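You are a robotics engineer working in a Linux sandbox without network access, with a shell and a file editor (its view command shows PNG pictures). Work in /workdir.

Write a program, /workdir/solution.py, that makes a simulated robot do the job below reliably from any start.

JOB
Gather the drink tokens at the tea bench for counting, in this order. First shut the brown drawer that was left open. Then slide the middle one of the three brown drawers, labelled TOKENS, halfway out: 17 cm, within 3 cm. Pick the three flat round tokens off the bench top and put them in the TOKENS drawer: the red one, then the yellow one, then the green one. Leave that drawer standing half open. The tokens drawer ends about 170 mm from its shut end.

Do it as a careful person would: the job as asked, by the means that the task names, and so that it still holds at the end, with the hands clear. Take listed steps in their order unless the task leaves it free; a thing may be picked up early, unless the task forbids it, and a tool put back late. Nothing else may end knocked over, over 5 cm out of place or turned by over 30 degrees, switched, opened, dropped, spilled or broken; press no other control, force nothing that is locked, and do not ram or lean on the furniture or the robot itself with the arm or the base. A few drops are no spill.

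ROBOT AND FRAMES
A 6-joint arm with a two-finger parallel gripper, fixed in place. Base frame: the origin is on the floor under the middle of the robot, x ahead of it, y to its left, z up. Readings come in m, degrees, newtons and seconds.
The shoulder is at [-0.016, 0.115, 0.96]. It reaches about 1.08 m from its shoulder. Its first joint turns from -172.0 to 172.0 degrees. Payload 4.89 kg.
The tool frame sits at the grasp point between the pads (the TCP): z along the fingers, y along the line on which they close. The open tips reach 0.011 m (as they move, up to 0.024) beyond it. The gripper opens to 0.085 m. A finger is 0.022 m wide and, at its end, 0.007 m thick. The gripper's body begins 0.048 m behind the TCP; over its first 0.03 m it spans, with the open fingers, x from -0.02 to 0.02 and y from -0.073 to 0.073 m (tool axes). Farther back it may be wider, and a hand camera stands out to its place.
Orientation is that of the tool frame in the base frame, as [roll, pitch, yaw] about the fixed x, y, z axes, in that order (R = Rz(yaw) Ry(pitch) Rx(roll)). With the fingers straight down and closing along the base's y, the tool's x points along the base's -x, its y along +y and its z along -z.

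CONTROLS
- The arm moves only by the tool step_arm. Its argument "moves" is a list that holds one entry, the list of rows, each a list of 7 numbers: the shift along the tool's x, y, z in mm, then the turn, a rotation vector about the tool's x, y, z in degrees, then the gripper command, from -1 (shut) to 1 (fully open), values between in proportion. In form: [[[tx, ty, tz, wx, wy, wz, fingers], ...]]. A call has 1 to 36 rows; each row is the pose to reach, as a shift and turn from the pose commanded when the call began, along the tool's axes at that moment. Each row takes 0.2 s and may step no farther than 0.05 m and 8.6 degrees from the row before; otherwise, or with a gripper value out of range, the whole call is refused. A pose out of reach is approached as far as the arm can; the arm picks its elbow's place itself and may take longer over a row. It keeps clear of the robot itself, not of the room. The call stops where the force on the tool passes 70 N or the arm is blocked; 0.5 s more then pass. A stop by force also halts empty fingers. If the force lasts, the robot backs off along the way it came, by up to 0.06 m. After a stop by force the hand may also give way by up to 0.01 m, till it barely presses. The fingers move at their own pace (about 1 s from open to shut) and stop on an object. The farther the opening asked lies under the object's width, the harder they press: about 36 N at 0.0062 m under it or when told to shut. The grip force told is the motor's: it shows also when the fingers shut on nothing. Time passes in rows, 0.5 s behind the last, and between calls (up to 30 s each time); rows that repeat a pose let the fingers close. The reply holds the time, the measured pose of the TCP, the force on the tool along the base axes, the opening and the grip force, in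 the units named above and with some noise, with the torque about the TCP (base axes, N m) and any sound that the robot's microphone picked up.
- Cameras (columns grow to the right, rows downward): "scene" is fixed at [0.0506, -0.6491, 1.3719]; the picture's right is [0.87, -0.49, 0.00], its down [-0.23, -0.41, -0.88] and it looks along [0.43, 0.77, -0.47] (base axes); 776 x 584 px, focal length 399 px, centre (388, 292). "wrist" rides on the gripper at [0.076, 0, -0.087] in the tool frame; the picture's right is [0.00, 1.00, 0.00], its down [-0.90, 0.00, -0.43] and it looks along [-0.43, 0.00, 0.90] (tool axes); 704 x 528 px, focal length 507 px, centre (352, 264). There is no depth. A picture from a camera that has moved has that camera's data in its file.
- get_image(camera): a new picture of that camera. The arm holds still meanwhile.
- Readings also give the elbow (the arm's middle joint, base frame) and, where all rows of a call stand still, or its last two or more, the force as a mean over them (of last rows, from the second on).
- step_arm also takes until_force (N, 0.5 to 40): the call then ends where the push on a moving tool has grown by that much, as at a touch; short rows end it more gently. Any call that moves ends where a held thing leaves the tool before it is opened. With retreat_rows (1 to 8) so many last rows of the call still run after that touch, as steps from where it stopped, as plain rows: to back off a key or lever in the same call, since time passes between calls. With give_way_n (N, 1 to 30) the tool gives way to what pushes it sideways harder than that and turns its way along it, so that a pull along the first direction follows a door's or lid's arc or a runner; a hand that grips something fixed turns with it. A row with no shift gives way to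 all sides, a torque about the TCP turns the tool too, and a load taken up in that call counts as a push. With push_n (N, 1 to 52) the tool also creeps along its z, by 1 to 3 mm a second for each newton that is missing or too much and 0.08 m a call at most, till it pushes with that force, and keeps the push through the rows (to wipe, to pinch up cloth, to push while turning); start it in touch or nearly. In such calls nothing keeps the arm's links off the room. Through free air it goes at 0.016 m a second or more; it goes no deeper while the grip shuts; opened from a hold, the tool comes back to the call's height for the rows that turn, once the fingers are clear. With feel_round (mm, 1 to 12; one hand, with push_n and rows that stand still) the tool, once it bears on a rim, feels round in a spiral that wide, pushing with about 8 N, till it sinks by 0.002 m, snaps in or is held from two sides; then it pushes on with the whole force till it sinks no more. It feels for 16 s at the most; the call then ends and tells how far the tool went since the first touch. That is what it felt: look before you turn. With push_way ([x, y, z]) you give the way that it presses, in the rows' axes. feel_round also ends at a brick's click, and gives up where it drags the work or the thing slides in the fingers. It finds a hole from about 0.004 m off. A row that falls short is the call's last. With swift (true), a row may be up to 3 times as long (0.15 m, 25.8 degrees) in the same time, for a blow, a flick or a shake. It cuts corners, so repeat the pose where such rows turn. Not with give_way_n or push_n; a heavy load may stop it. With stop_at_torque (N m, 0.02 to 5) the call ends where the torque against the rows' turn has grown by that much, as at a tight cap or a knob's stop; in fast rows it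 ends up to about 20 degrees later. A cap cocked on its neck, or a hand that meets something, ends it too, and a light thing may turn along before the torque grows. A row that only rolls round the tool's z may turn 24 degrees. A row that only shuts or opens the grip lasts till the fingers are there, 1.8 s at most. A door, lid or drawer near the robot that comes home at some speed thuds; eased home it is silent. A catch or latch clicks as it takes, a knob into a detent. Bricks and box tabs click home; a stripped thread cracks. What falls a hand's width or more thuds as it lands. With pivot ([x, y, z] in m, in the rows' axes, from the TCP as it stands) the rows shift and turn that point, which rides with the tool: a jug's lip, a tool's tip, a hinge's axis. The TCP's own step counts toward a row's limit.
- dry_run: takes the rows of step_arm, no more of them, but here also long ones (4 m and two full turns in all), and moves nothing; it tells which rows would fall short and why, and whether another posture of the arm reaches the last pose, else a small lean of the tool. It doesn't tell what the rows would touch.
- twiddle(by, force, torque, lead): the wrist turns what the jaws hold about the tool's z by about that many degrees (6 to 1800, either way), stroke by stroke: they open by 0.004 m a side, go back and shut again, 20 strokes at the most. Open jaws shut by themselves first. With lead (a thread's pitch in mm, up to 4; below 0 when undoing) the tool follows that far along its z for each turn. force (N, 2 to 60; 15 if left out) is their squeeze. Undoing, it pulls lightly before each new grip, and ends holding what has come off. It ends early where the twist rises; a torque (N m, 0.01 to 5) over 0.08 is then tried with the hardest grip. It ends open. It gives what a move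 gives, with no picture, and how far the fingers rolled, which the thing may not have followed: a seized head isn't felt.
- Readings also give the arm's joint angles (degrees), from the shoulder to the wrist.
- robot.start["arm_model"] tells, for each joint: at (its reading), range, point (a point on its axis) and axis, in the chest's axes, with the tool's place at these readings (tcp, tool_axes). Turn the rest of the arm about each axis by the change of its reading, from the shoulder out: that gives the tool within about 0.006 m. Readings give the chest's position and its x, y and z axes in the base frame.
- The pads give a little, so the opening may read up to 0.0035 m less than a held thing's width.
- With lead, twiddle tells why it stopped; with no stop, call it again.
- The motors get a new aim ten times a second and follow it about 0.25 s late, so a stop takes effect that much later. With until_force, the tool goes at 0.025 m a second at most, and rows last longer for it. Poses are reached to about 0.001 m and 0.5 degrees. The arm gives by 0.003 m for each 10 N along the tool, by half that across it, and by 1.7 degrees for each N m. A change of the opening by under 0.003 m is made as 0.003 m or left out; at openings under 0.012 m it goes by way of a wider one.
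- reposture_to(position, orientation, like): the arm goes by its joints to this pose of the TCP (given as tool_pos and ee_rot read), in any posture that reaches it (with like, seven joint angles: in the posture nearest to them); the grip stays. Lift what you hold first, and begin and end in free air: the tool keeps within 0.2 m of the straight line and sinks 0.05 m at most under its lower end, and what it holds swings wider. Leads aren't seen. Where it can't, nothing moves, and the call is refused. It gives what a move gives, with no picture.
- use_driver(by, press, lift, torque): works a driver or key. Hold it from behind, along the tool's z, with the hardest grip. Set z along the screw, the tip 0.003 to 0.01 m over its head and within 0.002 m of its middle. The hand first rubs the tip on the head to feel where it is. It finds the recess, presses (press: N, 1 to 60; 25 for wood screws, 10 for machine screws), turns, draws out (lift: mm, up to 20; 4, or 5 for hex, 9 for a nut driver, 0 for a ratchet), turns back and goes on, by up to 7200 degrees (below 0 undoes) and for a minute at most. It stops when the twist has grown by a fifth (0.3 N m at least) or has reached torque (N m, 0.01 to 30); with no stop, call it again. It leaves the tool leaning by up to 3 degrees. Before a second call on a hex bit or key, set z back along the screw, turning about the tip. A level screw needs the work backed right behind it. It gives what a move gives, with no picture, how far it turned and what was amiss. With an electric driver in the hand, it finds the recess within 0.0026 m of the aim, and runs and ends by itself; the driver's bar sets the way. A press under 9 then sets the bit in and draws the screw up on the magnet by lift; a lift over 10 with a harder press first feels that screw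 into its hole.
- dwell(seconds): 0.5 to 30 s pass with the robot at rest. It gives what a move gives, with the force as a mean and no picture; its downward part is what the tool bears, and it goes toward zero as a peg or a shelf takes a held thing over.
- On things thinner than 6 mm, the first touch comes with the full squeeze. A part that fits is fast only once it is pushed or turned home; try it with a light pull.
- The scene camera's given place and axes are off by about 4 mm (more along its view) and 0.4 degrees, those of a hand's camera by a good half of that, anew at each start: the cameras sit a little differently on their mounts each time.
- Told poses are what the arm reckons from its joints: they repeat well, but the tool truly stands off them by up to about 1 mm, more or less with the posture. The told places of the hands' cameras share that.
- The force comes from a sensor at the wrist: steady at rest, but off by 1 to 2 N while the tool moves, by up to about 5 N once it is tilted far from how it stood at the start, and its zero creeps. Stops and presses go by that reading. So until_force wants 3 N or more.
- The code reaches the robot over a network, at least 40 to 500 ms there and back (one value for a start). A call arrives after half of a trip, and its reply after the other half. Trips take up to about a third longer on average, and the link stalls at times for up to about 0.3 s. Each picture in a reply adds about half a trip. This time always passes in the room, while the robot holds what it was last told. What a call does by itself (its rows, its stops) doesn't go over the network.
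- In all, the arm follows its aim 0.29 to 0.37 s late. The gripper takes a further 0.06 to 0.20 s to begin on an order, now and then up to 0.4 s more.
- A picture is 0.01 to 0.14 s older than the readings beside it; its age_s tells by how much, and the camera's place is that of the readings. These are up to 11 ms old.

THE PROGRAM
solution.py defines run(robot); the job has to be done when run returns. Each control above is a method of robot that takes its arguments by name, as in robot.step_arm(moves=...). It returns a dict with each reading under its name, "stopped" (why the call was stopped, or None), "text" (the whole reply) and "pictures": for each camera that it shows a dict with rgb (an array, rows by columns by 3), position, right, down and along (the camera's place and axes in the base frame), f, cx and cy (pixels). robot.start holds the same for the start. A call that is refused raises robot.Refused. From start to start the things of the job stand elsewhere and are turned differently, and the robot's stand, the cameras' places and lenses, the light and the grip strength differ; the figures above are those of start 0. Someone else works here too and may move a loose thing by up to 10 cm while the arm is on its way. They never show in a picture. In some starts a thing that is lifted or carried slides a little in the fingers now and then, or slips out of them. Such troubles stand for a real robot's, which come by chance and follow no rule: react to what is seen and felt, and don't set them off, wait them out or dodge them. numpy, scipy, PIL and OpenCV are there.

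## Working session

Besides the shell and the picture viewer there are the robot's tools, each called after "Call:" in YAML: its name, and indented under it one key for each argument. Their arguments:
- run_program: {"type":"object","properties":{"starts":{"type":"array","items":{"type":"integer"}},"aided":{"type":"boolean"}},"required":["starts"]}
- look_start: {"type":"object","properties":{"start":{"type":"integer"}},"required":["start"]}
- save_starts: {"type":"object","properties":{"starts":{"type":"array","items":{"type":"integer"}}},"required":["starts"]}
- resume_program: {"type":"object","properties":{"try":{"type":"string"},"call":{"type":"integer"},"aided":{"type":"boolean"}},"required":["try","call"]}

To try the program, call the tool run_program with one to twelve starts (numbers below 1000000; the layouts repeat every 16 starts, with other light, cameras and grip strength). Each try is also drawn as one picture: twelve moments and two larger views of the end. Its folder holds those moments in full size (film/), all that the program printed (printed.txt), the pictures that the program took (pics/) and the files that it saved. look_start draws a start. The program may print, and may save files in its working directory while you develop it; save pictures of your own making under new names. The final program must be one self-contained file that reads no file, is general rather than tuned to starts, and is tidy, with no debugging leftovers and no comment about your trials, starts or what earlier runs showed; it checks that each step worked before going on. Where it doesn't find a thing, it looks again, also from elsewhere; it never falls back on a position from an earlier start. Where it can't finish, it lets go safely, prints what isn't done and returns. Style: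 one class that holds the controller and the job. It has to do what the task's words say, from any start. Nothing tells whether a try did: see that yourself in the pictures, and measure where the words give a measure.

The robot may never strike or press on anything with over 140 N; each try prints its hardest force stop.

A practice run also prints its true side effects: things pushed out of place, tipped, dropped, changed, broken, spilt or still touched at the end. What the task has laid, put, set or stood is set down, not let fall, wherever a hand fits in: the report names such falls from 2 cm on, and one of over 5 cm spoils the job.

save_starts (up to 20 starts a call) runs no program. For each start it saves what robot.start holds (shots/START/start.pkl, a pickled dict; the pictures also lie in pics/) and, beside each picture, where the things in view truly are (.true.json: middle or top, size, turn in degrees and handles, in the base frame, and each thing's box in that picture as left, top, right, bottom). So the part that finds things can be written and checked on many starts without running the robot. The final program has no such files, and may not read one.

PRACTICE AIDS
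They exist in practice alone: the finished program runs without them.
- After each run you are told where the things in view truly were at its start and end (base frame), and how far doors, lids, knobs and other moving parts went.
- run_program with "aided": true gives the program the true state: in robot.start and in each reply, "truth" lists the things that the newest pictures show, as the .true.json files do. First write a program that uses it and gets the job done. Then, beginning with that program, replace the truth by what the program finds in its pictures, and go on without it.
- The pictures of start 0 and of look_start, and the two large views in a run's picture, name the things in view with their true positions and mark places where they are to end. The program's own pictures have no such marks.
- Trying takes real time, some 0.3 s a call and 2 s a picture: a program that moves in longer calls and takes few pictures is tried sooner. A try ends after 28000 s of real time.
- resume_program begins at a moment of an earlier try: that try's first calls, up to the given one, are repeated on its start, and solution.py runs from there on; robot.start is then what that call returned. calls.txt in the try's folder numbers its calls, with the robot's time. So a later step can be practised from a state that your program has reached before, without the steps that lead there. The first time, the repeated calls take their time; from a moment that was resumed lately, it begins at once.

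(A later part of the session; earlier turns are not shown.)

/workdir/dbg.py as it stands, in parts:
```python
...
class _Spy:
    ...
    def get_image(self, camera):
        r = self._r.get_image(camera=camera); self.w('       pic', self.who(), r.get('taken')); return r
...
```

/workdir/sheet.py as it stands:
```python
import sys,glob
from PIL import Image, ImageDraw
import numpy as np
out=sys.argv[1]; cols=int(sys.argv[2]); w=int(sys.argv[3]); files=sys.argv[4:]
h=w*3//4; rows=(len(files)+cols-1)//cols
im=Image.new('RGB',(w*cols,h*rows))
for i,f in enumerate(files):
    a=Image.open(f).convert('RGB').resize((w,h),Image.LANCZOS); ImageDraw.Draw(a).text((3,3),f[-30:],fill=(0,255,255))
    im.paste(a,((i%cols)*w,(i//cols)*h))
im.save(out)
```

```bash
cd /workdir && cat solution.py
```

```text
"""Shut the open drawer, half open the TOKENS drawer and put the three tokens in it.

Once the drawers are found, all places are in the bench frame: its origin is on the
front edge of the bench top above the middle drawer, x runs into the bench, z is up.
"""
from itertools import combinations

import numpy as np
from scipy import ndimage
from scipy.optimize import least_squares
from scipy.spatial.transform import Rotation

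# The hand (m): its widest opening, half a pad's width, a finger's thickness, and
# how far the tips of the nearly shut fingers reach beyond the TCP.
WIDE, PAD, FINGER, TIP = 0.085, 0.011, 0.007, 0.0235
DOWN = np.diag([-1.0, 1.0, -1.0])
UP = np.array([0.0, 0.0, 1.0])

# The furniture and the tokens (m, bench frame).
HANDLE_X, HANDLE_Z, BAR_RADIUS = 0.010, -0.158, 0.005
FRONT_X, FLOOR_Z = 0.040, -0.195
TOKEN_WIDTH, TOKEN_HEIGHT = 0.032, 0.004
COLOURS = ("red", "yellow", "green")

# Finger openings: round a handle, round a token's rim, round its faces, and just loose.
HANDLE_GAP, RIM_GAP, FACE_GAP, LOOSE_GAP = 0.032, 0.052, 0.024, 0.009

# The hand's distance from a handle while it looks at it, and the TCP's height with
# the open tips on the bench and in a carry.
STAND_OFF, TOUCH_Z, CARRY_Z = 0.09, 0.0212, 0.036

# The x of a token's middle where it lies over the edge, and where it is stood on its rim.
EDGE_X, STAND_X = 0.006, 0.045

# The hand passes between the bench's edge and the drawer's front only in the upper
# part of the allowed 0.14 to 0.20 m, leaning, and with its camera turned along the gap.
OPENING, OPENING_SLACK = 0.188, 0.006
SLOT_LEAN, SLOT_YAW = 9, 55
SLOT_PATH = ((-0.081, 0.042), (-0.081, -0.060), (-0.074, -0.112), (-0.074, -0.130))  # x, z

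# Where a token comes to lie: its x, its shift in y as it tips over, and the span of lanes.
LANDING_X, LANDING_SHIFT, LANES = -0.094, 0.012, (-0.115, 0.115)

# Millimetre grids (x, y) for top views of the bench top and of the drawer's floor.
BENCH_GRID = np.arange(-0.02, 0.34, 0.001), np.arange(-0.6, 0.6, 0.001)
FLOOR_GRID = np.arange(-0.125, 0.08, 0.001), np.arange(-0.205, 0.205, 0.001)


class TeaBench:
    def __init__(self, robot):
        self.robot = robot
        self.reading = robot.start
        self.gap = WIDE
        self.span = TOKEN_WIDTH  # of the token, the way that the fingers last shut on it
        self.origin, self.axes = np.zeros(3), np.eye(3)
        self.bow = self.bow_shape()
        self.spare_handle = None  # of the drawer that was left open
        self.opening = 0.0
        self.opening_bias = None  # opening as felt, less opening as seen
        self.contents = None  # top view of the TOKENS drawer, one map for each colour
        self.tokens = {}  # where each token was last seen on the bench

    # ---------------------------------------------------------------- the job

    def do_job(self):
        steps = [("find the three drawers", self.find_drawers),
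                 ("shut the open drawer", self.shut_open_drawer),
                 ("slide the TOKENS drawer halfway out", self.open_tokens_drawer)]
        steps += [(f"put the {colour} token in the drawer", lambda c=colour: self.stow(c))
                  for colour in COLOURS]
        for done, (_, step) in enumerate(steps):
            try:
                step()
            except (RuntimeError, self.robot.Refused) as trouble:
                print(f"Stopped: {trouble}.")
                print("Not done: " + "; ".join(name for name, _ in steps[done:]) + ".")
                break
        else:
            print(f"Done. The TOKENS drawer stands {self.opening * 1000:.0f} mm open.")
        self.withdraw()

    def withdraw(self):
        """Lift the hand clear; a token that is still held is laid back on the bench."""
        try:
            _, y, height = self.pose()[0]
            if height < 0.06 and self.feel_along((0.06 - height) * UP, 15, stride=0.01):
                raise RuntimeError("something is in its way")
            if self.holds_token():
                self.go([([STAND_X, y, 0.06], self.downward(90))])
                self.lay_on_bench()
            self.rise(0.2)
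        except (RuntimeError, self.robot.Refused) as trouble:
            print(f"The hand is not clear: {trouble}.")

    def find_drawers(self):
        """Look along the bench for three handles in a row, and set up the bench frame."""
        rounds = (((0.37, 1.10, 20), ((0.30, 0), (0.13, 0), (-0.04, 0), (-0.21, -15), (-0.38, -15))),
                  ((0.40, 1.16, 12), ((-0.50, -20), (-0.28, -10), (-0.10, 0), (0.20, 0), (0.45, 10))))
        sightings = []
        for (x, z, lean), stations in rounds:
            for y, yaw in stations:
                station = [([x, y, z], self.downward(yaw, lean))]
                if self.in_reach(station):
                    self.go(station, WIDE)
                    sightings += self.handles_in(self.look())
            row = self.handle_row(sightings)
            if row is not None:
                inward = self.turn("z", np.median(row[:, 3]))[:, 0]
                right, middle, left = row[:, :3]
                opened, shut = sorted((left, right), key=lambda handle: handle @ inward)
                self.set_frame(middle, shut)
                self.spare_handle = (opened - self.origin) @ self.axes
                return
        raise RuntimeError("three drawer handles in a row were not found")

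    def shut_open_drawer(self):
        for force in (20, 30, 40):
            handle, facing = self.approach_handle(self.spare_handle)
            home, travel = False, 0.0
            try:
                if self.grip_handle(handle, facing):
                    way = HANDLE_X - handle[0]
                    travel = self.slide(way - 0.025) if way > 0.03 else 0.0
                    start = self.pose()[0]
                    home = self.feel_along([0.05, 0, 0], force, stride=0.003)
                    travel += self.pose()[0][0] - start[0]
            finally:
                self.leave_handle()
            self.spare_handle = self.sight_handle(handle + [travel, 0, 0])
            if home and self.spare_handle[0] > HANDLE_X - 0.015:
                return
        raise RuntimeError("the open drawer does not go home")

    def open_tokens_drawer(self):
        handle, facing = self.approach_handle(self.tokens_handle())
        self.set_frame(handle, self.spare_handle)
        self.feel_front(facing)
        self.adjust_opening(facing)
        self.view_drawer()
        self.keep_opening()

    def stow(self, colour):
        """Bring one token from the bench into the drawer, picking it up anew if it slips."""
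        before, lane = self.contents[colour], self.free_lane()
        laid = False
        for _ in range(8):
            if laid or not self.pick(colour):
                break
            laid = self.regrip(colour, lane) and self.set_down(lane)
            if not laid:
                print(f"The {colour} token was lost from the fingers; looking for it again.")
        self.tokens.pop(colour, None)
        for side in (0.0, -0.06, 0.06):
            self.view_drawer(side)
            if self.has_gained(before, self.contents[colour]):
                if not laid:
                    print(f"The {colour} token fell into the drawer; it was not set down.")
                self.keep_opening()
                return
        raise RuntimeError(f"the {colour} token is not seen to have reached the drawer")

    # ---------------------------------------------------------------- drawers

    def set_frame(self, middle, shut):
        """Put the bench frame on the middle handle, square to its line to another shut one."""
        along = (shut - middle) * np.sign(shut[1] - middle[1])
        middle = self.origin + self.axes @ middle
        self.axes = self.axes @ self.turn("z", np.degrees(np.arctan2(-along[0], along[1])))
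        self.origin = middle - self.axes @ [HANDLE_X, 0, HANDLE_Z]

    def tokens_handle(self):
        return np.array([HANDLE_X - self.opening, 0, HANDLE_Z])

    def approach_handle(self, handle):
        """Stand off from a handle, fingers across its bar; give its place and the hand's facing."""
        self.rise(0.05)
        on_the_left = (self.origin + self.axes @ handle)[1] > 0.05
        for slant in (0, -20, 20) if on_the_left else (30, 40, 20, 0):
            facing = self.downward(0, 52) @ self.turn("z", 90) @ self.turn("y", slant)
            stand = handle - STAND_OFF * facing[:, 2]
            path = [([stand[0], stand[1], 0.05], facing), (stand, facing)]
            if self.in_reach(path + [(handle, facing)]):
                self.go(path, HANDLE_GAP)
                return self.sight_handle(handle), facing
        raise RuntimeError("a drawer's handle is out of reach")

    def feel_front(self, facing):
        """Touch the shut drawer's front with a fingertip, to fix the bench frame's x."""
        lead = np.abs(facing[0]) @ [PAD, HANDLE_GAP / 2 + FINGER, TIP - 0.001]
        handle = self.tokens_handle()
        self.go([(handle - 0.04 * facing[:, 2], facing)])
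        touched = self.feel([(handle + 0.015 * facing[:, 2], facing)], 5, stride=0.003)
        error = self.pose()[0][0] + lead - FRONT_X
        if not touched or abs(error) > 0.012:
            self.leave_handle()
            raise RuntimeError("the drawer's front is not where it was seen")
        self.origin = self.origin + self.axes @ [error, 0, 0]

    def grip_handle(self, handle, facing):
        self.feel([(handle - 0.008 * facing[:, 2], facing)], 10)
        self.fingers(0.0, rows=6, give_way_n=4)
        return self.holds_handle()

    def holds_handle(self):
        return abs(self.reading["finger_gap"] - 2 * BAR_RADIUS) < 0.004

    def slide(self, way):
        """Move the held drawer along its runners; give how far the hand went."""
        start, facing = self.pose()
        self.follow([(start + [way, 0, 0], facing)], stride=0.012)
        return self.pose()[0][0] - start[0]

    def leave_handle(self):
        self.fingers(HANDLE_GAP)
        place, facing = self.pose()
        self.follow([(place - (STAND_OFF - 0.008) * facing[:, 2], facing)])

    def adjust_opening(self, facing):
        try:
            if self.grip_handle(self.tokens_handle(), facing):
                self.opening -= self.slide(self.opening - OPENING)
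        finally:
            self.leave_handle()

    def keep_opening(self):
        """Set the TOKENS drawer right by its handle if it was seen to stand off its mark."""
        corrections = 0
        while abs(self.opening - OPENING) > OPENING_SLACK:
            if corrections == 3:
                raise RuntimeError("the TOKENS drawer does not stay half open")
            corrections += 1
            self.adjust_opening(self.approach_handle(self.tokens_handle())[1])
            self.view_drawer()

    def view_drawer(self, side=0.0):
        """Look down on the TOKENS drawer: how far out it stands and what lies in it."""
        self.rise(0.06)
        self.go([([-0.08, side, 0.10], self.downward(0, -10))], WIDE)
        view = self.look()
        seen = HANDLE_X - self.sight_handle(self.tokens_handle(), view, within=0.25)[0]
        if self.opening_bias is None and abs(self.opening - seen) < 0.012:
            self.opening_bias = self.opening - seen
        self.opening = seen + (self.opening_bias or 0.0)
        xs, ys = FLOOR_GRID
        floor = self.top_view(view, xs + OPENING - self.opening, ys, FLOOR_Z + TOKEN_HEIGHT / 2)
        floor = np.log(floor + 10)
        cast = np.median(floor - floor.mean(axis=2, keepdims=True), axis=(0, 1))
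        self.contents = self.tints(floor - cast)

    def free_lane(self):
        """The y at which to set a token down, so that it lies clear of those in the drawer."""
        xs, ys = FLOOR_GRID
        taken = ndimage.binary_opening(np.max(list(self.contents.values()), axis=0) > 0.1, iterations=2)
        row = np.searchsorted(xs, LANDING_X + self.opening - OPENING)
        lanes = ys - LANDING_SHIFT
        room = np.minimum(ndimage.distance_transform_edt(~taken)[row], 40) - 5 * np.abs(lanes)
        allowed = (lanes > LANES[0]) & (lanes < LANES[1])
        return lanes[allowed][room[allowed].argmax()]

    @staticmethod
    def has_gained(before, after):
        """Whether a patch of colour, a third of a token at least, is new in the drawer."""
        new = ndimage.binary_opening((after > 0.06) & (ndimage.maximum_filter(before, 5) < after / 4),
                                     iterations=2)
        return new.sum() > np.pi * (TOKEN_WIDTH * 500) ** 2 / 3

    # ---------------------------------------------------------------- tokens

    def find_token(self, colour):
        """Look where the token was last seen, else over the bench, and then from close by."""
        stations = [(0.0, y, 5) for y in (0.0, 0.2, -0.2)]
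        stations += [(-0.08, y, 25) for y in (-0.35, -0.1, 0.1, 0.35)]
        self.rise(0.06)
        while True:
            if colour in self.tokens:
                token = self.tokens.pop(colour)
                grip, facing, _ = self.plan_grasp(token)
                self.go([(grip + 0.05 * facing[:, 0] - 0.08 * facing[:, 2] + 0.02 * UP, facing)], WIDE)
                token = self.sight_token(colour)
                if token is not None:
                    return token
            if not stations:
                return None
            x, y, lean = stations.pop(0)
            station = [([x, y, 0.21], self.downward(0, lean))]
            if self.in_reach(station):
                self.go(station, WIDE)
                self.sight_token(colour)

    def plan_grasp(self, token):
        """TCP place, facing and lean that take a token by its rim, clear of its neighbours."""
        outward = token + self.origin @ self.axes
        radial = np.degrees(np.arctan2(outward[1], outward[0]))
        others = [other - token for other in self.tokens.values()
                  if np.linalg.norm(other - token) > TOKEN_WIDTH / 2]
        footprint = np.array([PAD, RIM_GAP / 2 + FINGER]) + TOKEN_WIDTH / 2 + 0.006

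        def crowding(yaw):
            offsets = [np.abs(other @ self.turn("z", yaw))[:2] for other in others]
            return sum(max(0.0, min(footprint - offset)) for offset in offsets)

        yaw = min(radial + np.array([0, 30, -30, 60, -60, 90]), key=crowding)
        for lean in (0, 12, 22, 32):
            facing = self.downward(radial if lean else yaw, lean)
            grip = token - facing @ [PAD - 0.003 if lean else 0.0, 0, TOUCH_Z - TOKEN_HEIGHT / 2]
            spare = 0.01 * self.turn("z", radial)[:, 0]
            if self.in_reach([(grip + spare + 0.02 * UP, facing), (grip + spare, facing)]):
                return grip, facing, lean
        raise RuntimeError("a token is out of reach")

    def pick(self, colour):
        """Lift the token by its rim; false if it is not on the bench. It may be moved meanwhile."""
        token = None
        for _ in range(10):
            token = self.find_token(colour) if token is None else token
< truncated lines 316-396 >
...lse
        self.go([tips_at(0.0, 0.011, 80), tips_at(0.007, 0.018, 60), tips_at(0.025, 0.024, 40),
                 tips_at(STAND_X, 0.028, 0)], stride=0.02)
        if not self.holds_token():
            self.go([tips_at(0.02, 0.06, 0)])
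        return self.holds_token()

    def deepen_grip(self):
        """Stand the token on the bench between the loose fingers and take it lower down."""
        self.feel_along(-0.025 * UP, 3, stride=0.002)
        if not self.holds_token():
            return False
        self.fingers(LOOSE_GAP)
        self.feel_along((TIP + 0.004 - self.pose()[0][2]) * UP, 5, stride=0.005)
        return self.shut_on(TOKEN_HEIGHT)

    def set_down(self, lane):
        """Take the token through the gap and leave it on the floor; false if it slipped out."""
        facing = self.turn("y", SLOT_LEAN) @ self.downward(SLOT_YAW)
        self.rise(SLOT_PATH[0][1])
        for offset in (0.0, -0.004, 0.004):
            path = [(np.array([x + offset, lane, z]), facing) for x, z in SLOT_PATH]
            try:
                if self.holds_token():
                    self.go(path[:2], stride=0.03)
                caught = self.holds_token() and self.feel(path[2:], 5)
                landed = self.holds_token() and not caught and self.feel_along(-0.05 * UP, 3, stride=0.003)
                if not self.holds_token():
                    return False
                if landed:
                    self.tip_over()
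                    return True
            finally:
                self.climb_out(path)
        raise RuntimeError("the hand does not get down into the drawer")

    def tip_over(self):
        """Let go of the standing token and lean it over toward the drawer's front."""
        self.fingers(LOOSE_GAP + 0.003)
        place, facing = self.pose()
        place[2] = FLOOR_Z + TIP + 0.019
        push = ([0, 0, 0], [-0.006, 0.005, 0], [-0.006, 0.020, 0.004])
        self.feel([(place + way, facing) for way in push], 8, stride=0.005)

    def climb_out(self, path):
        for offset in (0.0, 0.003, -0.003):
            _, y, height = self.pose()[0]
            way = [([x + offset, y, z], facing) for (x, _, z), facing in path[:0:-1] if z > height]
            if not way or not self.feel(way, 8):
                self.rise(SLOT_PATH[0][1])
                return
        raise RuntimeError("the hand is caught in the drawer")

    def shut_on(self, span):
        self.span = span
        self.fingers(0.0)
        return self.holds_token()

    def holds_token(self):
        slack = 0.0015 + 0.1 * self.span
        return self.gap == 0.0 and abs(self.reading["finger_gap"] - self.span) < slack

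    def under_fingers(self):
        place, facing = self.pose()
        return np.append((place + TIP * facing[:, 2])[:2], TOKEN_HEIGHT / 2)

    # ---------------------------------------------------------------- seeing

    def look(self):
        """A wrist picture, with its camera given in the bench frame."""
        view = dict(self.robot.get_image(camera="wrist")["pictures"]["wrist"])
        view["position"] = np.asarray(view["position"]) - self.origin
        for name in ("position", "right", "down", "along"):
            view[name] = np.asarray(view[name]) @ self.axes
        return view

    @staticmethod
    def project(view, points):
        offset = points - view["position"]
        depth = np.maximum(offset @ view["along"], 1e-3)
        return (view["cx"] + view["f"] * (offset @ view["right"]) / depth,
                view["cy"] + view["f"] * (offset @ view["down"]) / depth, depth)

    def top_view(self, view, xs, ys, z):
        """The picture as it falls on a level grid; black where the grid is out of view."""
        u, v, _ = self.project(view, np.stack(np.meshgrid(xs, ys, [z], indexing="ij"), -1)[:, :, 0])
        planes = [ndimage.map_coordinates(view["rgb"][..., k].astype(float), [v - 0.5, u - 0.5], order=1)
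                  for k in range(3)]
        return ndimage.gaussian_filter(np.stack(planes, -1), (0.7, 0.7, 0))

    @staticmethod
    def tints(rgb):
        r, g, b = np.moveaxis(rgb, -1, 0)
        return {"red": r - np.maximum(g, b), "yellow": np.minimum(r, g) - b, "green": g - np.maximum(r, b)}

    def sight_token(self, colour):
        """Note all tokens in a new picture; give the place of this one, or None."""
        found = self.tokens_in(self.look())
        self.tokens.update(found)
        return found.get(colour)

    def tokens_in(self, view):
        """The place of the clearest token-sized disc of each colour on the bench top."""
        xs, ys = BENCH_GRID
        rgb = self.top_view(view, xs, ys, TOKEN_HEIGHT / 2)
        chroma, value = np.ptp(rgb, axis=2), rgb.max(axis=2)
        masks = [chroma > level for level in (12, 20, 32, 45, 65, 90)]
        masks += [chroma > share * (value + 15) for share in (0.2, 0.28, 0.36)]
        masks += [chroma + value > level for level in (130, 170, 210)]
        discs = {}
        for mask in masks:
            labels, _ = ndimage.label(ndimage.binary_fill_holes(mask))
            for label, box in enumerate(ndimage.find_objects(labels), 1):
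                if not all(25 < side.stop - side.start < 50 for side in box):
                    continue
                cells = np.argwhere(labels[box] == label) + [box[0].start, box[1].start]
                short, long = 4 * np.sqrt(np.linalg.eigvalsh(np.cov(cells.T)))
                is_disc = 29 < short < 36 and long < 42 and len(cells) > 0.99 * np.pi * short * long / 4
                place = np.append(cells.mean(axis=0) / 1000 + [xs[0], ys[0]], TOKEN_HEIGHT / 2)
                tints = self.tints(np.log(rgb[tuple(cells.T)].mean(axis=0) + 15))
                colour = max(tints, key=tints.get)
                if is_disc and tints[colour] > 0.08:
                    discs.setdefault(colour, []).append((tints[colour], place))
        found = {}
        for colour, hits in discs.items():
            best = max(hits, key=lambda hit: hit[0])[1]
            found[colour] = np.median([p for _, p in hits if np.linalg.norm(p - best) < 0.01], axis=0)
        return found

    @staticmethod
    def bow_shape(half=0.045, bend=0.012, leg=0.028):
        """Points along the middle of a bow handle, from the middle of its bar."""
        arc = np.linspace(0, np.pi / 2, 9)
        x = np.r_[np.zeros(14), bend * (1 - np.cos(arc)), np.linspace(bend, leg, 8)]
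        y = np.r_[np.linspace(0, half - bend, 14), half - bend + bend * np.sin(arc), np.full(8, half)]
        return np.c_[np.r_[x, x], np.r_[y, -y], np.zeros(2 * len(x))]

    @staticmethod
    def brass_masks(rgb):
        """Pixels yellower than their surroundings, at several levels, with the highlights between."""
        rgb = ndimage.gaussian_filter(rgb.astype(float), (1, 1, 0)) + 8

        def excess(plane):
            around = ndimage.median_filter(plane[::8, ::8], 11)
            return plane - ndimage.zoom(around, np.divide(plane.shape, around.shape), order=1)

        yellow, bright = excess(np.log(rgb[..., 1] / rgb[..., 2])), excess(np.log(rgb[..., 1])) > 0.7
        for level in (0.22, 0.16, 0.11, 0.30):
            brass = yellow > level
            shine = bright & ndimage.binary_dilation(brass, iterations=3)
            yield ndimage.binary_fill_holes(ndimage.binary_closing(brass | shine, iterations=3))

    def handles_in(self, view):
        """Each brass bow handle that is wholly in the picture, as x, y, z and yaw."""
        blobs = []
        for mask in self.brass_masks(view["rgb"]):
            labels, _ = ndimage.label(mask)
            for label, box in enumerate(ndimage.find_objects(labels), 1):
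                large = max(side.stop - side.start for side in box) > 40
                whole = all(5 < side.start and side.stop < size - 5 for side, size in zip(box, mask.shape))
                if large and whole:
                    blobs.append(labels == label)
        fits = [(*self.fit_handle(view, blob), blob) for blob in blobs]
        handles, claimed = [], np.zeros(view["rgb"].shape[:2], bool)
        for place, match, blob in sorted(fits, key=lambda fit: -fit[1]):
            if match > 0.7 and not claimed[blob].any():
                handles.append(place)
                claimed |= blob
        return handles

    def fit_handle(self, view, blob):
        """Lay the bow's outline over a blob; give its place and how well the two match, 0 to 1."""
        v, u = np.nonzero(ndimage.binary_dilation(blob, iterations=6))
        step = len(u) // 1500 + 1
        inside, u, v = blob[v, u][::step], u[::step] + 0.5, v[::step] + 0.5

        def bow_at(place):
            return self.project(view, place[:3] + self.bow @ self.turn("z", place[3]).T)

        def outline(place):
            bow_u, bow_v, depth = bow_at(place)
            within = view["f"] * BAR_RADIUS / depth - np.hypot(u[:, None] - bow_u, v[:, None] - bow_v)
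            return np.clip(0.5 + within.max(axis=1) / 4, 0, 1)

        def size_ratio(place):
            bow_u, bow_v, _ = bow_at(place)
            return abs(np.log((bow_u.var() + bow_v.var()) / (u[inside].var() + v[inside].var()))) / 2

        ray = (view["along"] + (u[inside].mean() - view["cx"]) / view["f"] * view["right"]
               + (v[inside].mean() - view["cy"]) / view["f"] * view["down"])
        guesses = [np.append(view["position"] + depth * ray - self.bow.mean(axis=0), 0.0)
                   for depth in np.geomspace(0.12, 1.0, 45)]
        place = least_squares(lambda p: outline(p) - inside, min(guesses, key=size_ratio),
                              x_scale=[0.002, 0.002, 0.002, 2], max_nfev=40).x
        covered = outline(place) > 0.5
        overlap = (covered & inside).sum() / (covered | inside).sum()
        return place, overlap if size_ratio(place) < 0.2 and abs(place[3]) < 35 else 0.0

    def sight_handle(self, expected, view=None, within=0.04):
        """The place of the handle nearest to where one is expected; looks again from nearby."""
        start, facing = self.pose()
        for offset in (None, [-0.02, 0, 0.02], [-0.02, 0.03, 0.02], [-0.02, -0.03, 0.04]):
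            if offset is not None:
                self.follow([(start + offset, facing)])
            if offset is not None or view is None:
                view = self.look()
            near = [h[:3] for h in self.handles_in(view) if np.linalg.norm(h[:3] - expected) < within]
            if near:
                if offset is not None:
                    self.follow([(start, facing)])
                return min(near, key=lambda handle: np.linalg.norm(handle - expected))
        raise RuntimeError("a drawer's handle was lost from sight")

    @staticmethod
    def handle_row(sightings):
        """The most often seen three handles in an even row, from right to left, or None."""
        groups = []
        for sighting in sorted(sightings, key=lambda handle: handle[1]):
            group = next((g for g in groups if np.linalg.norm(g[0][:3] - sighting[:3]) < 0.06), None)
            if group is None:
                groups.append([sighting])
            else:
                group.append(sighting)
        for three in sorted(combinations(groups, 3), key=lambda three: -sum(map(len, three))):
            row = np.array([np.median(group, axis=0) for group in three])
            spacing = np.diff(row[:, 1])
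            if np.ptp(row[:, 2]) < 0.03 and np.ptp(spacing) < 0.1 and spacing.min() > 0.2:
                return row
        return None

    # ---------------------------------------------------------------- moving

    @staticmethod
    def turn(axis, degrees):
        return Rotation.from_euler(axis, degrees, degrees=True).as_matrix()

    def downward(self, yaw=0.0, lean=0.0):
        """Fingers down, their tips leaning by so many degrees toward the direction yaw."""
        return self.turn("z", yaw) @ self.turn("y", -lean) @ DOWN

    def pose(self):
        facing = Rotation.from_euler("xyz", self.reading["ee_rot"], degrees=True).as_matrix()
        return (np.asarray(self.reading["tool_pos"]) - self.origin) @ self.axes, self.axes.T @ facing

    def rows(self, poses):
        start, facing = self.pose()
        return [[*((np.asarray(place) - start) @ facing * 1000).tolist(),
                 *Rotation.from_matrix(facing.T @ turned).as_rotvec(degrees=True).tolist(),
                 2 * self.gap / WIDE - 1] for place, turned in poses]

    def in_reach(self, poses):
        return "every row is in reach" in self.robot.dry_run(moves=[self.rows(poses)])["text"]

    def follow(self, poses, stride=0.04, **stops):
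        """Go through the poses in steps that rows allow; give why it stopped short, or None."""
        steps, (start, facing) = [], self.pose()
        for place, turned in poses:
            way = np.asarray(place) - start
            swing = Rotation.from_matrix(facing.T @ turned).as_rotvec()
            count = int(max(np.linalg.norm(way) / stride, np.degrees(np.linalg.norm(swing)) / 7)) + 1
            steps += [(start + way * part, facing @ Rotation.from_rotvec(swing * part).as_matrix())
                      for part in np.arange(1, count + 1) / count]
            start, facing = start + way, turned
        for first in range(0, len(steps), 36):
            part = steps[first:first + 36]
            self.reading = self.robot.step_arm(moves=[self.rows(part)], **stops)
            if self.reading["stopped"] or np.linalg.norm(self.pose()[0] - part[-1][0]) > 0.008:
                break
        return self.reading["stopped"]

    def go(self, poses, gap=None, stride=0.04):
        """Move through free air. Only the loss of a held token may end the move early."""
        held = self.holds_token()
        self.gap = self.gap if gap is None else gap
        stopped = self.follow(poses, stride)
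        if held and not self.holds_token():
            return
        if not stopped and np.linalg.norm(self.pose()[0] - poses[-1][0]) > 0.003:
            stopped = self.follow(poses[-1:], stride)
        if stopped or np.linalg.norm(self.pose()[0] - poses[-1][0]) > 0.02:
            raise RuntimeError(f"the arm did not get where it was sent ({stopped or 'out of reach'})")

    def shift(self, way, stride=0.04):
        place, facing = self.pose()
        self.go([(place + way, facing)], stride=stride)

    def rise(self, height):
        if height - self.pose()[0][2] > 0.003:
            self.shift((height - self.pose()[0][2]) * UP)

    def feel(self, poses, force, stride=0.01):
        """Move slowly through the poses; tell whether something stopped the hand on the way."""
        return bool(self.follow(poses, stride, until_force=force))

    def feel_along(self, way, force, stride):
        place, facing = self.pose()
        return self.feel([(place + way, facing)], force, stride)

    def fingers(self, gap, rows=1, **options):
        self.gap = gap
        self.reading = self.robot.step_arm(moves=[self.rows([self.pose()] * rows)], **options)


def run(robot):
    TeaBench(robot).do_job()
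```

```bash
cd /workdir && sed -n 308,400p solution.py
```

```text
                return grip, facing, lean
        raise RuntimeError("a token is out of reach")

    def pick(self, colour):
        """Lift the token by its rim; false if it is not on the bench. It may be moved meanwhile."""
        token = None
        for _ in range(10):
            token = self.find_token(colour) if token is None else token
            if token is None:
                return False
            grip, facing, lean = self.plan_grasp(token)
            self.go([(grip + 0.02 * UP, facing)], RIM_GAP)
            aimed, token = token, self.sight_token(colour)
            if token is None or np.linalg.norm(token - aimed) > 0.008:
                continue
            if self.pinch(colour, token, grip + token - aimed, facing, lean):
                if not lean:
                    return True
                self.bring_nearer(colour)
            token = None
        raise RuntimeError(f"the {colour} token could not be picked up")

    def pinch(self, colour, token, grip, facing, lean):
        """Go down round the token till the tips touch the bench, shut the fingers and lift."""
        self.go([(grip + 0.011 * UP, facing)])
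        touched = self.feel_along(-0.022 * UP, 4, stride=0.002)
        height = self.pose()[0][2]
        seen = self.sight_token(colour)
        if not touched or seen is None or np.linalg.norm(seen - token) > 0.004:
            return False
        if not lean:
            self.origin = self.origin + (height - TOUCH_Z) * UP
        self.shift(0.0015 * UP)
        if self.shut_on(TOKEN_WIDTH):
            self.shift((CARRY_Z - self.pose()[0][2]) * UP, stride=0.005)
        if self.holds_token():
            return True
        self.fingers(RIM_GAP)
        return False

    def bring_nearer(self, colour):
        """Lay a token that only a leaning hand reaches down again, closer to the drawer."""
        way = [0.05, 0, CARRY_Z] - self.pose()[0]
        self.shift(way * min(1.0, 0.12 / np.linalg.norm(way)), stride=0.02)
        self.tokens[colour] = self.under_fingers()
        self.lay_on_bench()

    def lay_on_bench(self):
        """Lower the token till it touches and let go; tell whether it was held till then."""
        if self.holds_token():
            self.feel_along((TIP - 0.02 - self.pose()[0][2]) * UP, 4, stride=0.002)
            self.shift(0.001 * UP)
        held = self.holds_token()
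        self.fingers(RIM_GAP)
        return held

    def regrip(self, colour, lane):
        """Trade the slight hold on the rim for a deep one on the faces; false if the token is lost."""
        others = [place for name, place in self.tokens.items() if name != colour]

        def room(y):
            return min([0.07] + [np.linalg.norm(place[:2] - [STAND_X, y]) for place in others])

        y = max(np.linspace(*LANES, 47), key=lambda y: room(y) - 0.01 * abs(y - lane))
        held = self.lay_over_edge(y) and self.take_by_faces(y) and self.deepen_grip()
        self.tokens[colour] = self.under_fingers()
        return held

    def lay_over_edge(self, y):
        """Skim the token over the bench till a third of it stands out, and let go."""
        across, height = self.downward(90), TIP + TOKEN_HEIGHT + 0.0025
        self.go([([STAND_X, y, CARRY_Z], across)], stride=0.03)
        skim = [([x, y, height], across) for x in (STAND_X - 0.015, EDGE_X)]
        arrived = self.holds_token() and not self.feel(skim, 5, stride=0.005)
        return self.lay_on_bench() and arrived

    def take_by_faces(self, y):
        """Pinch the part that stands out with a nearly level hand, and swing it upright."""
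        def tips_at(x, z, lean):
            facing = self.turn("y", -lean) @ self.downward(90)
            return [x, y, z] - TIP * facing[:, 2], facing

        self.rise(0.045)
        self.go([tips_at(-0.03, 0.03, 40), tips_at(-0.016, 0.0055, 80)], FACE_GAP)
        self.feel([tips_at(-0.0005, 0.0055, 80)], 5, stride=0.005)
        if not self.shut_on(TOKEN_HEIGHT):
            self.go([tips_at(-0.016, 0.0055, 80)], FACE_GAP)
            self.go([tips_at(-0.03, 0.03, 40), tips_at(EDGE_X, 0.04, 0)])
            return False
        self.go([tips_at(0.0, 0.011, 80), tips_at(0.007, 0.018, 60), tips_at(0.025, 0.024, 40),
                 tips_at(STAND_X, 0.028, 0)], stride=0.02)
        if not self.holds_token():
            self.go([tips_at(0.02, 0.06, 0)])
```

```bash
cd /workdir && ls runs | tail -40; ls runs/025_start78 runs/025_start78/film; cat runs/025_start78/printed.txt; cat runs/025_start76/printed.txt; cat dbg.py dbg2.py
```

```text
020_start58
020_start59
021_start18
021_start28
021_start29
021_start30
021_start38
021_start39
021_start41
021_start43
021_start60
021_start61
021_start62
021_start63
022_start60
023_start60
024_start64
024_start65
024_start66
024_start67
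024_start68
024_start69
024_start70
024_start71
024_start72
024_start73
024_start74
024_start75
025_start76
025_start77
025_start78
025_start79
025_start80
025_start81
025_start82
025_start83
025_start84
025_start85
025_start86
025_start87
runs/025_start78:
calls.txt
film
film.png
pics
printed.txt
solution.py

runs/025_start78/film:
00_0s.png
01_16s.png
02_44s.png
03_61s.png
04_87s.png
05_104s.png
06_130s.png
07_155s.png
08_193s.png
09_228s.png
10_283s.png
11_336s.png
The green token was lost from the fingers; looking for it again.
The green token was lost from the fingers; looking for it again.
The green token fell into the drawer; it was not set down.
Done. The TOKENS drawer stands 187 mm open.
The yellow token was lost from the fingers; looking for it again.
The yellow token fell into the drawer; it was not set down.
Done. The TOKENS drawer stands 188 mm open.


import sys as _sys
class _Spy:
    def __init__(self, robot):
        self._r = robot; self.start = robot.start; self.Refused = robot.Refused; self.f = open('log.txt', 'w'); self.job = None
    def who(self):
        n = []; f = _sys._getframe(2)
        while f and f.f_code.co_name not in ('do_job', 'run'):
            if f.f_code.co_name not in ('follow', 'go', 'feel', 'feel_along', 'look', '<lambda>', 'shift'): n.append(f.f_code.co_name)
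            f = f.f_back
        return '<'.join(n[:3])
    def w(self, *a): print(*a, file=self.f, flush=True)
    def step_arm(self, moves, **k):
        r = self._r.step_arm(moves=moves, **k)
        p = (np.array(r['tool_pos']) - self.job.origin) @ self.job.axes
        self.w(f"{r['clock']:6.1f}", self.who(), len(moves[0]), k or '', np.round(p * 1000, 1).tolist(), r['ee_rot'], 'F', r['force'], 'gap', r['finger_gap'], (r['stopped'] or '')[:48], *[l for l in r['text'].split('\n') if 'sound' in l or 'hear' in l or 'thud' in l])
        return r
    def dry_run(self, moves):
        r = self._r.dry_run(moves=moves)
        if 'every row is in reach' not in r['text']: self.w('       dry', self.who(), r['text'][:200].replace('\n', ' '))
        return r
    def get_image(self, camera):
        r = self._r.get_image(camera=camera); self.w('       pic', self.who(), r.get('taken')); return r
class Logged(TeaBench):
    def sight_token(self, colour):
        r = super().sight_token(colour); self.robot.w('         token', colour, None if r is None else np.round(r[:2] * 1000, 1).tolist(), None if r is None else np.round((self.origin + self.axes @ r), 4).tolist()); return r
    def sight_handle(self, *a, **k):
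        r = super().sight_handle(*a, **k); self.robot.w('         handle', np.round(r * 1000, 1).tolist()); return r
    def view_drawer(self, side=0.0):
        super().view_drawer(side); self.robot.w('         opening', round(self.opening, 4), 'bias', self.opening_bias, 'origin', np.round(self.origin, 4).tolist(), 'yaw', round(np.degrees(np.arcsin(self.axes[1, 0])), 2), 'lane', round(self.free_lane(), 3))
    def has_gained(self, before, after):
        new = ndimage.binary_opening((after > 0.06) & (ndimage.maximum_filter(before, 5) < after / 4), iterations=2)
        self.robot.w('         gain', int(new.sum()), round(float(np.median(after[new])), 2) if new.any() else 0)
        return super().has_gained(before, after)
def run(robot):
    spy = _Spy(robot); spy.job = Logged(spy); spy.job.do_job()


class Logged2(Logged):
    def rel(self, tag):
        r = self.robot._r.get_image(camera='wrist'); p, R = self.pose()
        c = [x for x in r.get('truth', []) if x['name'] == 'drink token']
        if not c: self.robot.w('         REL', tag, 'unseen'); return
        x = min(c, key=lambda x: np.linalg.norm((np.array(x['centre']) - self.origin) @ self.axes - p - 0.02 * R[:, 2]))
        c = (np.array(x['centre']) - self.origin) @ self.axes
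        self.robot.w('         REL', tag, np.round((c - p) @ R * 1000, 1).tolist(), 'at', np.round(c * 1000, 1).tolist(), x.get('tilt'))
    def take_by_faces(self, y):
        self.rel('laid'); r = super().take_by_faces(y); self.rel('upright'); return r
    def deepen_grip(self):
        r = super().deepen_grip(); self.rel('deep'); return r
    def tip_over(self):
        self.rel('floor'); super().tip_over(); self.rel('tipped')
def run(robot):
    spy = _Spy(robot); spy.job = Logged2(spy); spy.job.do_job()
```

```bash
cd /workdir && diff main_021.py main.py; sed -n 60,85p runs/024_start66/calls.txt | cut -c1-200; python3 sheet.py end_a.png 4 480 $(for s in 76 77 78 79 80 81 82 83 84 85 86 87; do ls runs/025_start$s/film/11_*; done)
```

```text
378c378
<         across, skim = self.downward(90), TIP + 0.004
---
>         across, height = self.downward(90), TIP + TOKEN_HEIGHT + 0.0025
380,382c380,382
<         if self.holds_token():
<             self.go([([STAND_X - 0.015, y, skim], across), ([EDGE_X, y, skim], across)], stride=0.008)
<         return self.lay_on_bench()
---
>         skim = [([x, y, height], across) for x in (STAND_X - 0.015, EDGE_X)]
>         arrived = self.holds_token() and not self.feel(skim, 5, stride=0.005)
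>         return self.lay_on_bench() and arrived
409c409
<         self.shift((TIP + 0.004 - self.pose()[0][2]) * UP, stride=0.005)
---
>         self.feel_along((TIP + 0.004 - self.pose()[0][2]) * UP, 5, stride=0.005)
517c517
<                 if is_disc and place[0] > 0 and tints[colour] > 0.08:
---
>                 if is_disc and tints[colour] > 0.08:
550c550
<         handles, claimed = [], np.zeros(view["rgb"].shape[:2], bool)
---
>         blobs = []
556,560c556,563
<                 if large and whole and not claimed[labels == label].any():
<                     handle = self.fit_handle(view, labels == label)
<                     if handle is not None:
<                         handles.append(handle)
<                         claimed |= labels == label
---
>                 if large and whole:
>                     blobs.append(labels == label)
>         fits = [(*self.fit_handle(view, blob), blob) for blob in blobs]
>         handles, claimed = [], np.zeros(view["rgb"].shape[:2], bool)
>         for place, match, blob in sorted(fits, key=lambda fit: -fit[1]):
>             if match > 0.7 and not claimed[blob].any():
>                 handles.append(place)
>                 claimed |= blob
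564c567
<         """Lay the bow's outline over a blob, and give its place if the two agree."""
---
>         """Lay the bow's outline over a blob; give its place and how well the two match, 0 to 1."""
589c592
<         return place if overlap > 0.7 and size_ratio(place) < 0.2 and abs(place[3]) < 35 else None
---
>         return place, overlap if size_ratio(place) < 0.2 and abs(place[3]) < 35 else 0.0
60 92.9 s step_arm
61 93.8 s step_arm
62 95.2 s step_arm
63 96.2 s step_arm
64 99.3 s step_arm
65 100.9 s step_arm
66 102.4 s step_arm
67 105.8 s step_arm
68 107.0 s step_arm
69 108.6 s step_arm
70 110.4 s step_arm
71 111.7 s step_arm
72 112.7 s step_arm
73 114.5 s step_arm
74 115.5 s step_arm
75 115.5 s dry_run
76 118.5 s step_arm
77 118.6 s get_image
78 118.9 s dry_run
79 120.4 s step_arm
80 120.6 s get_image
81 120.9 s dry_run
82 122.7 s step_arm
83 122.8 s get_image
84 123.1 s dry_run
85 126.0 s step_arm
```

View /workdir/end_a.png

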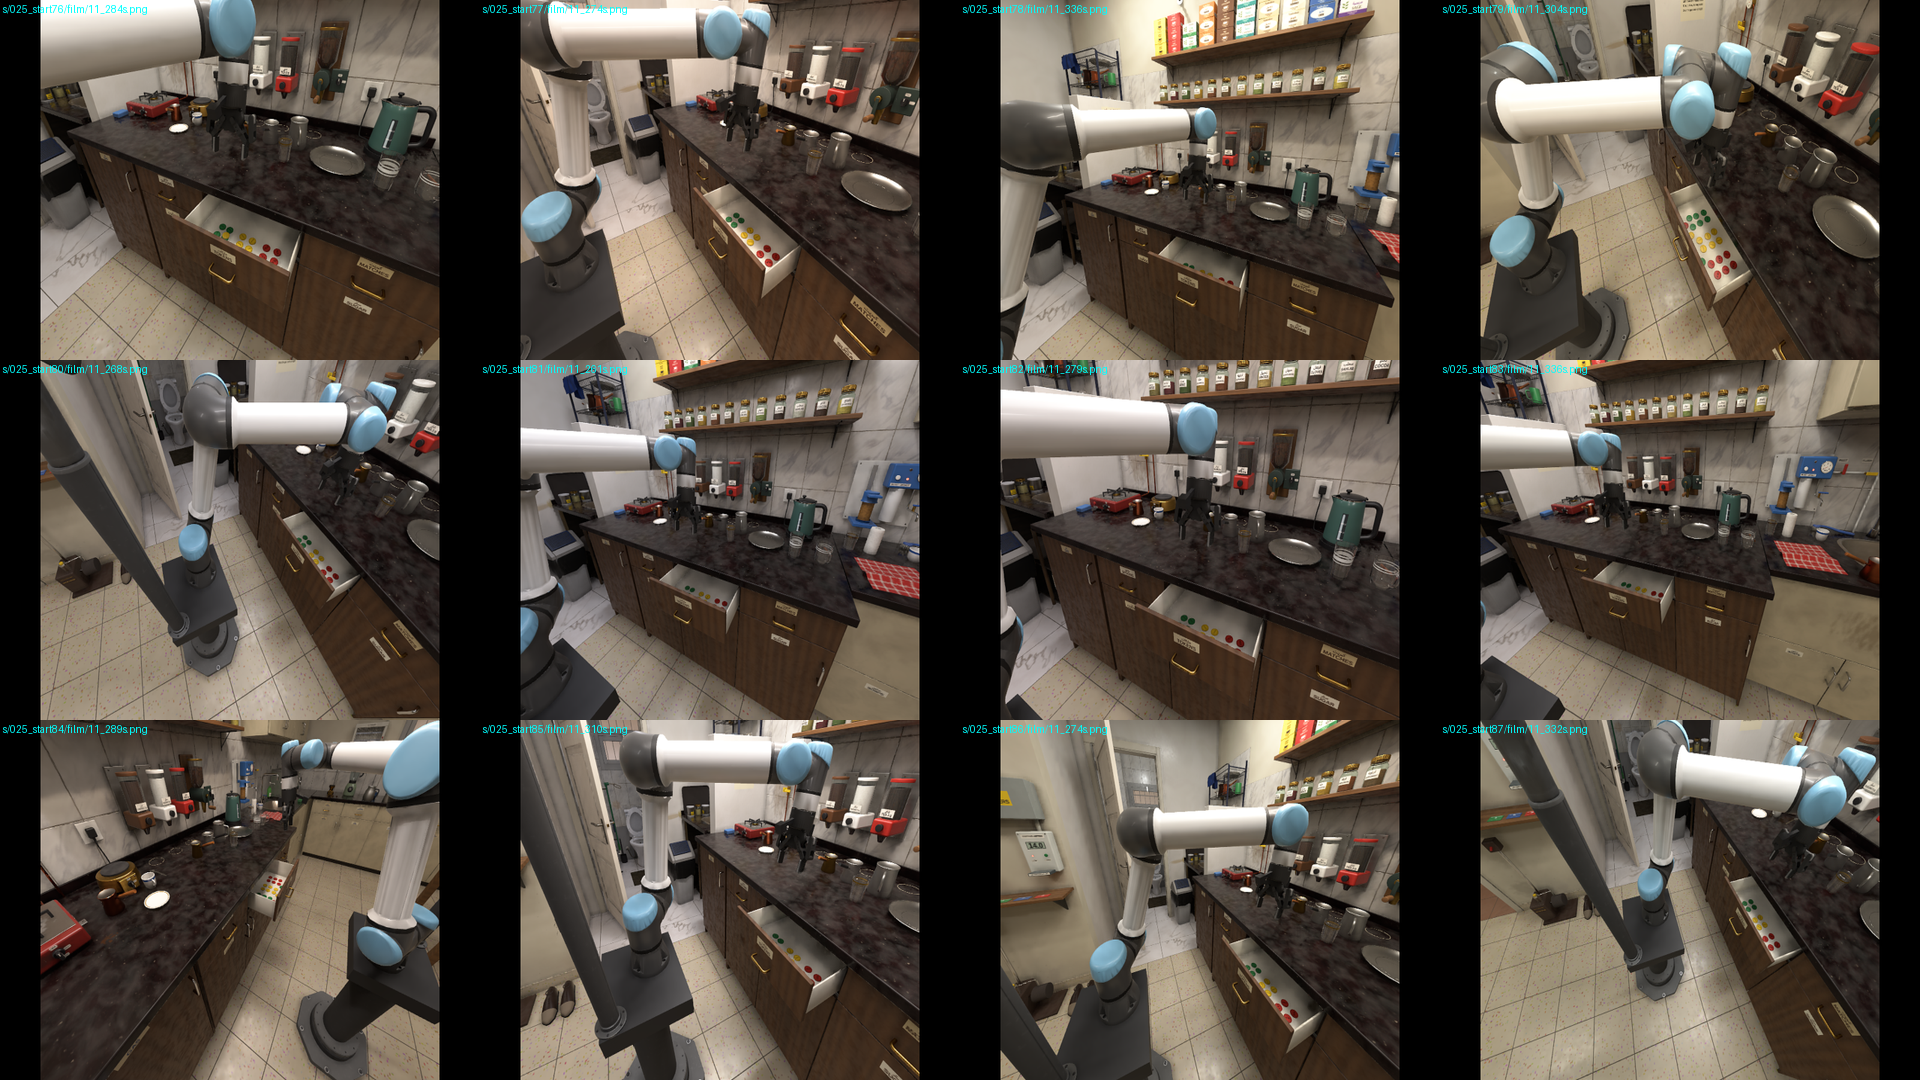

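```bash
cd /workdir && cat > probe.py <<'E'
import numpy as np
from scipy.spatial.transform import Rotation
def run(robot):
    s = robot.start
    print(s['clock'], s['tool_pos'], s['ee_rot'], 'gap', s['finger_gap'], 'grip', s['grip_force'], 'F', s['force'], s['stopped'])
    r = robot.get_image(camera='wrist')
    R = Rotation.from_euler('xyz', s['ee_rot'], degrees=True).as_matrix(); p = np.array(s['tool_pos'])
    for x in r.get('truth', []):
        if x['name'] == 'drink token':
            d = (np.array(x['centre']) - p) @ R
            if np.linalg.norm(d) < 0.06: print('token in tool frame mm', np.round(d * 1000, 1), x['centre'])
E
cp probe.py solution.py
python3 - <<'E'
import re
for s in ('025_start76','025_start78'):
    L=[l.split() for l in open(f'/workdir/runs/{s}/calls.txt') if l[0].isdigit()]
    print(s, ' '.join(f"{l[0]}:{l[1]}{l[3][0]}" for l in L[95:]))
E
```

```text
025_start76 96:164.7s 97:165.7s 98:168.9s 99:170.5s 100:172.1s 101:175.5s 102:177.2s 103:178.8s 104:180.4s 105:181.9s 106:182.9s 107:184.7s 108:185.6s 109:185.8d 110:188.6s 111:188.7g 112:189.2d 113:190.8s 114:190.9g 115:191.3d 116:193.3s 117:193.5g 118:193.9d 119:196.9s 120:197.1g 121:197.5d 122:199.3s 123:199.5g 124:199.9d 125:202.1s 126:202.3g 127:202.8d 128:204.6s 129:204.7g 130:205.2d 131:207.7s 132:207.8g 133:210.9s 134:211.1g 135:214.4d 136:216.0s 137:216.1g 138:216.5d 139:217.9s 140:218.1g 141:219.4s 142:221.9s 143:222.0g 144:223.3s 145:225.3s 146:226.7s 147:230.9s 148:233.6s 149:235.2s 150:236.2s 151:237.6s 152:238.6s 153:242.0s 154:243.6s 155:245.2s 156:248.6s 157:250.1s 158:251.7s 159:253.3s 160:254.7s 161:255.7s 162:258.5s 163:262.2s 164:265.9s 165:267.8s 166:270.4s 167:274.8s 168:276.1s 169:277.2s 170:279.6s 171:279.7g 172:283.8s
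025_start78 96:183.2s 97:185.4s 98:186.6s 99:188.2s 100:189.4s 101:192.9s 102:194.7s 103:196.4s 104:199.9s 105:201.8s 106:203.6s 107:205.6s 108:207.1s 109:208.3s 110:211.3s 111:215.2s 112:219.1s 113:220.6s 114:223.4s 115:228.0s 116:229.6s 117:230.8s 118:233.4s 119:233.8g 120:237.3d 121:239.0s 122:239.4g 123:240.1d 124:241.7s 125:242.1g 126:243.7s 127:246.3s 128:246.7g 129:248.3s 130:250.1s 131:251.7s 132:253.3s 133:255.3s 134:256.5s 135:257.0d 136:258.5s 137:258.8g 138:259.6d 139:261.1s 140:261.5g 141:263.1s 142:265.7s 143:266.0g 144:267.6s 145:269.3s 146:270.9s 147:275.1s 148:277.8s 149:279.8s 150:280.9s 151:282.7s 152:283.9s 153:287.4s 154:289.1s 155:290.7s 156:292.6s 157:296.2s 158:296.6d 159:300.6s 160:301.1g 161:301.8d 162:303.4s 163:303.7g 164:304.5d 165:306.7s 166:307.1g 167:307.8d 168:311.2s 169:311.5g 170:312.4d 171:315.2s 172:315.6g 173:316.4d 174:319.7s 175:320.1g 176:320.9d 177:323.1s 178:323.4g 179:324.2d 180:326.6s 181:326.9g 182:330.5s 183:330.8g 184:335.4s
```

Call:
resume_program:
  try: "024_start66"
  call: 71
  aided: true

```text
start 66: the program ran to its end; ended at 112 s after 1 calls; force stops 0; side effects: tea token is still touched; picture: runs/026_start66/film.png
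truly, at the start (base frame, m): spoons drawer middle [0.678, 0.221, 0.764], slid to 0.15 (shut 0.0, open 0.336); tokens drawer middle [0.828, -0.23, 0.764], slid to 0.0 (shut 0.0, open 0.336); drink token middle [0.692, -0.014, 0.922], turned -121.0 degrees; drink token middle [0.725, -0.208, 0.922], turned 87.0 degrees; drink token middle [0.668, -0.367, 0.922], turned 96.0 degrees
truly, at the end (base frame, m): spoons drawer middle [0.828, 0.221, 0.764], slid to -0.0 (shut 0.0, open 0.336); tokens drawer middle [0.64, -0.23, 0.764], slid to 0.188 (shut 0.0, open 0.336); drink token middle [0.685, -0.141, 0.936], turned -90.0 degrees; inside of the tokens drawer top [0.685, -0.23, 0.725], turned 0.0 degrees; drink token middle [0.725, -0.208, 0.922], turned 87.0 degrees; drink token middle [0.668, -0.367, 0.922], turned 96.0 degrees; drink token middle [0.671, -0.149, 0.727], turned -118.0 degrees; drink token middle [0.67, -0.111, 0.727], turned 79.0 degrees; drink token middle [0.668, -0.216, 0.727], turned -119.0 degrees; drink token middle [0.669, -0.261, 0.727], turned 174.0 degrees; drink token middle [0.668, -0.325, 0.727], turned -22.0 degrees; tea glass middle [0.96, -0.28, 0.966], turned 150.0 degrees; drink token middle [0.671, -0.371, 0.727], turned -145.0 degrees; coffee pot middle [1.048, -0.165, 0.978], turned -85.0 degrees; coffee pot middle [1.049, -0.039, 0.972], turned -80.0 degrees
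truly, parts that move: spoons drawer slides from 0 (shut) to 336 (open) mm: 150 at the start, -0 to 150 on the way, -0 at the end; tokens drawer slides from 0 (shut) to 336 (open) mm: 0 at the start, 0 to 188 on the way, 188 at the end; coffee cupboard door turns from 0 (shut) to 110 (open) degrees: 0 at the start, 0 to 0 on the way, 0 at the end; tea cupboard door turns from 0 (shut) to 110 (open) degrees: 0 at the start, 0 to 0 on the way, 0 at the end
111.7 [0.6855, -0.1377, 0.9469] [-179.8, 0.2, -90.0] gap 0.0041 grip 24.5 F [-0.4, -0.1, 0.3] None
token in tool frame mm [ 3.3  0.5 10.9] [0.685, -0.141, 0.936]
```

Call:
resume_program:
  try: "025_start76"
  call: 105
  aided: true

```text
start 76: the program ran to its end; ended at 182 s after 1 calls; force stops 0; side effects: coffee token is still touched; picture: runs/027_start76/film.png
truly, at the start (base frame, m): spoons drawer middle [0.778, 0.221, 0.764], slid to 0.15 (shut 0.0, open 0.336); tokens drawer middle [0.928, -0.23, 0.764], slid to 0.0 (shut 0.0, open 0.336); drink token middle [0.838, -0.081, 0.922], turned -168.0 degrees; drink token middle [0.807, -0.234, 0.922], turned -176.0 degrees; drink token middle [0.786, -0.382, 0.922], turned -16.0 degrees
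truly, at the end (base frame, m): spoons drawer middle [0.928, 0.221, 0.764], slid to 0.0 (shut 0.0, open 0.336); tokens drawer middle [0.74, -0.23, 0.764], slid to 0.188 (shut 0.0, open 0.336); drink token middle [0.653, -0.191, 0.727], turned -103.0 degrees; inside of the tokens drawer top [0.785, -0.23, 0.725], turned 0.0 degrees; drink token middle [0.786, -0.139, 0.936], turned -90.0 degrees; drink token middle [0.786, -0.382, 0.922], turned -16.0 degrees; drink token middle [0.771, -0.149, 0.727], turned -118.0 degrees; drink token middle [0.77, -0.111, 0.727], turned 79.0 degrees; drink token middle [0.726, -0.15, 0.727], turned 146.0 degrees; drink token middle [0.725, -0.11, 0.727], turned -167.0 degrees; drink token middle [0.768, -0.216, 0.727], turned -119.0 degrees; drink token middle [0.729, -0.221, 0.727], turned -106.0 degrees; drink token middle [0.685, -0.152, 0.727], turned -178.0 degrees; drink token middle [0.769, -0.261, 0.727], turned 174.0 degrees; drink token middle [0.684, -0.221, 0.727], turned 1.0 degrees; drink token middle [0.729, -0.263, 0.727], turned 139.0 degrees
truly, parts that move: spoons drawer slides from 0 (shut) to 336 (open) mm: 150 at the start, -0 to 150.2 on the way, 0 at the end; tokens drawer slides from 0 (shut) to 336 (open) mm: 0 at the start, 0 to 188.1 on the way, 188 at the end; coffee cupboard door turns from 0 (shut) to 110 (open) degrees: 0 at the start, 0 to 0 on the way, 0 at the end; tea cupboard door turns from 0 (shut) to 110 (open) degrees: 0 at the start, 0 to 0 on the way, 0 at the end
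181.9 [0.786, -0.1379, 0.9471] [179.8, 0.3, -90.3] gap 0.004 grip 38.5 F [-0.3, -0.3, -0.6] None
token in tool frame mm [ 1.2 -0.  11.1] [0.786, -0.139, 0.936]
```

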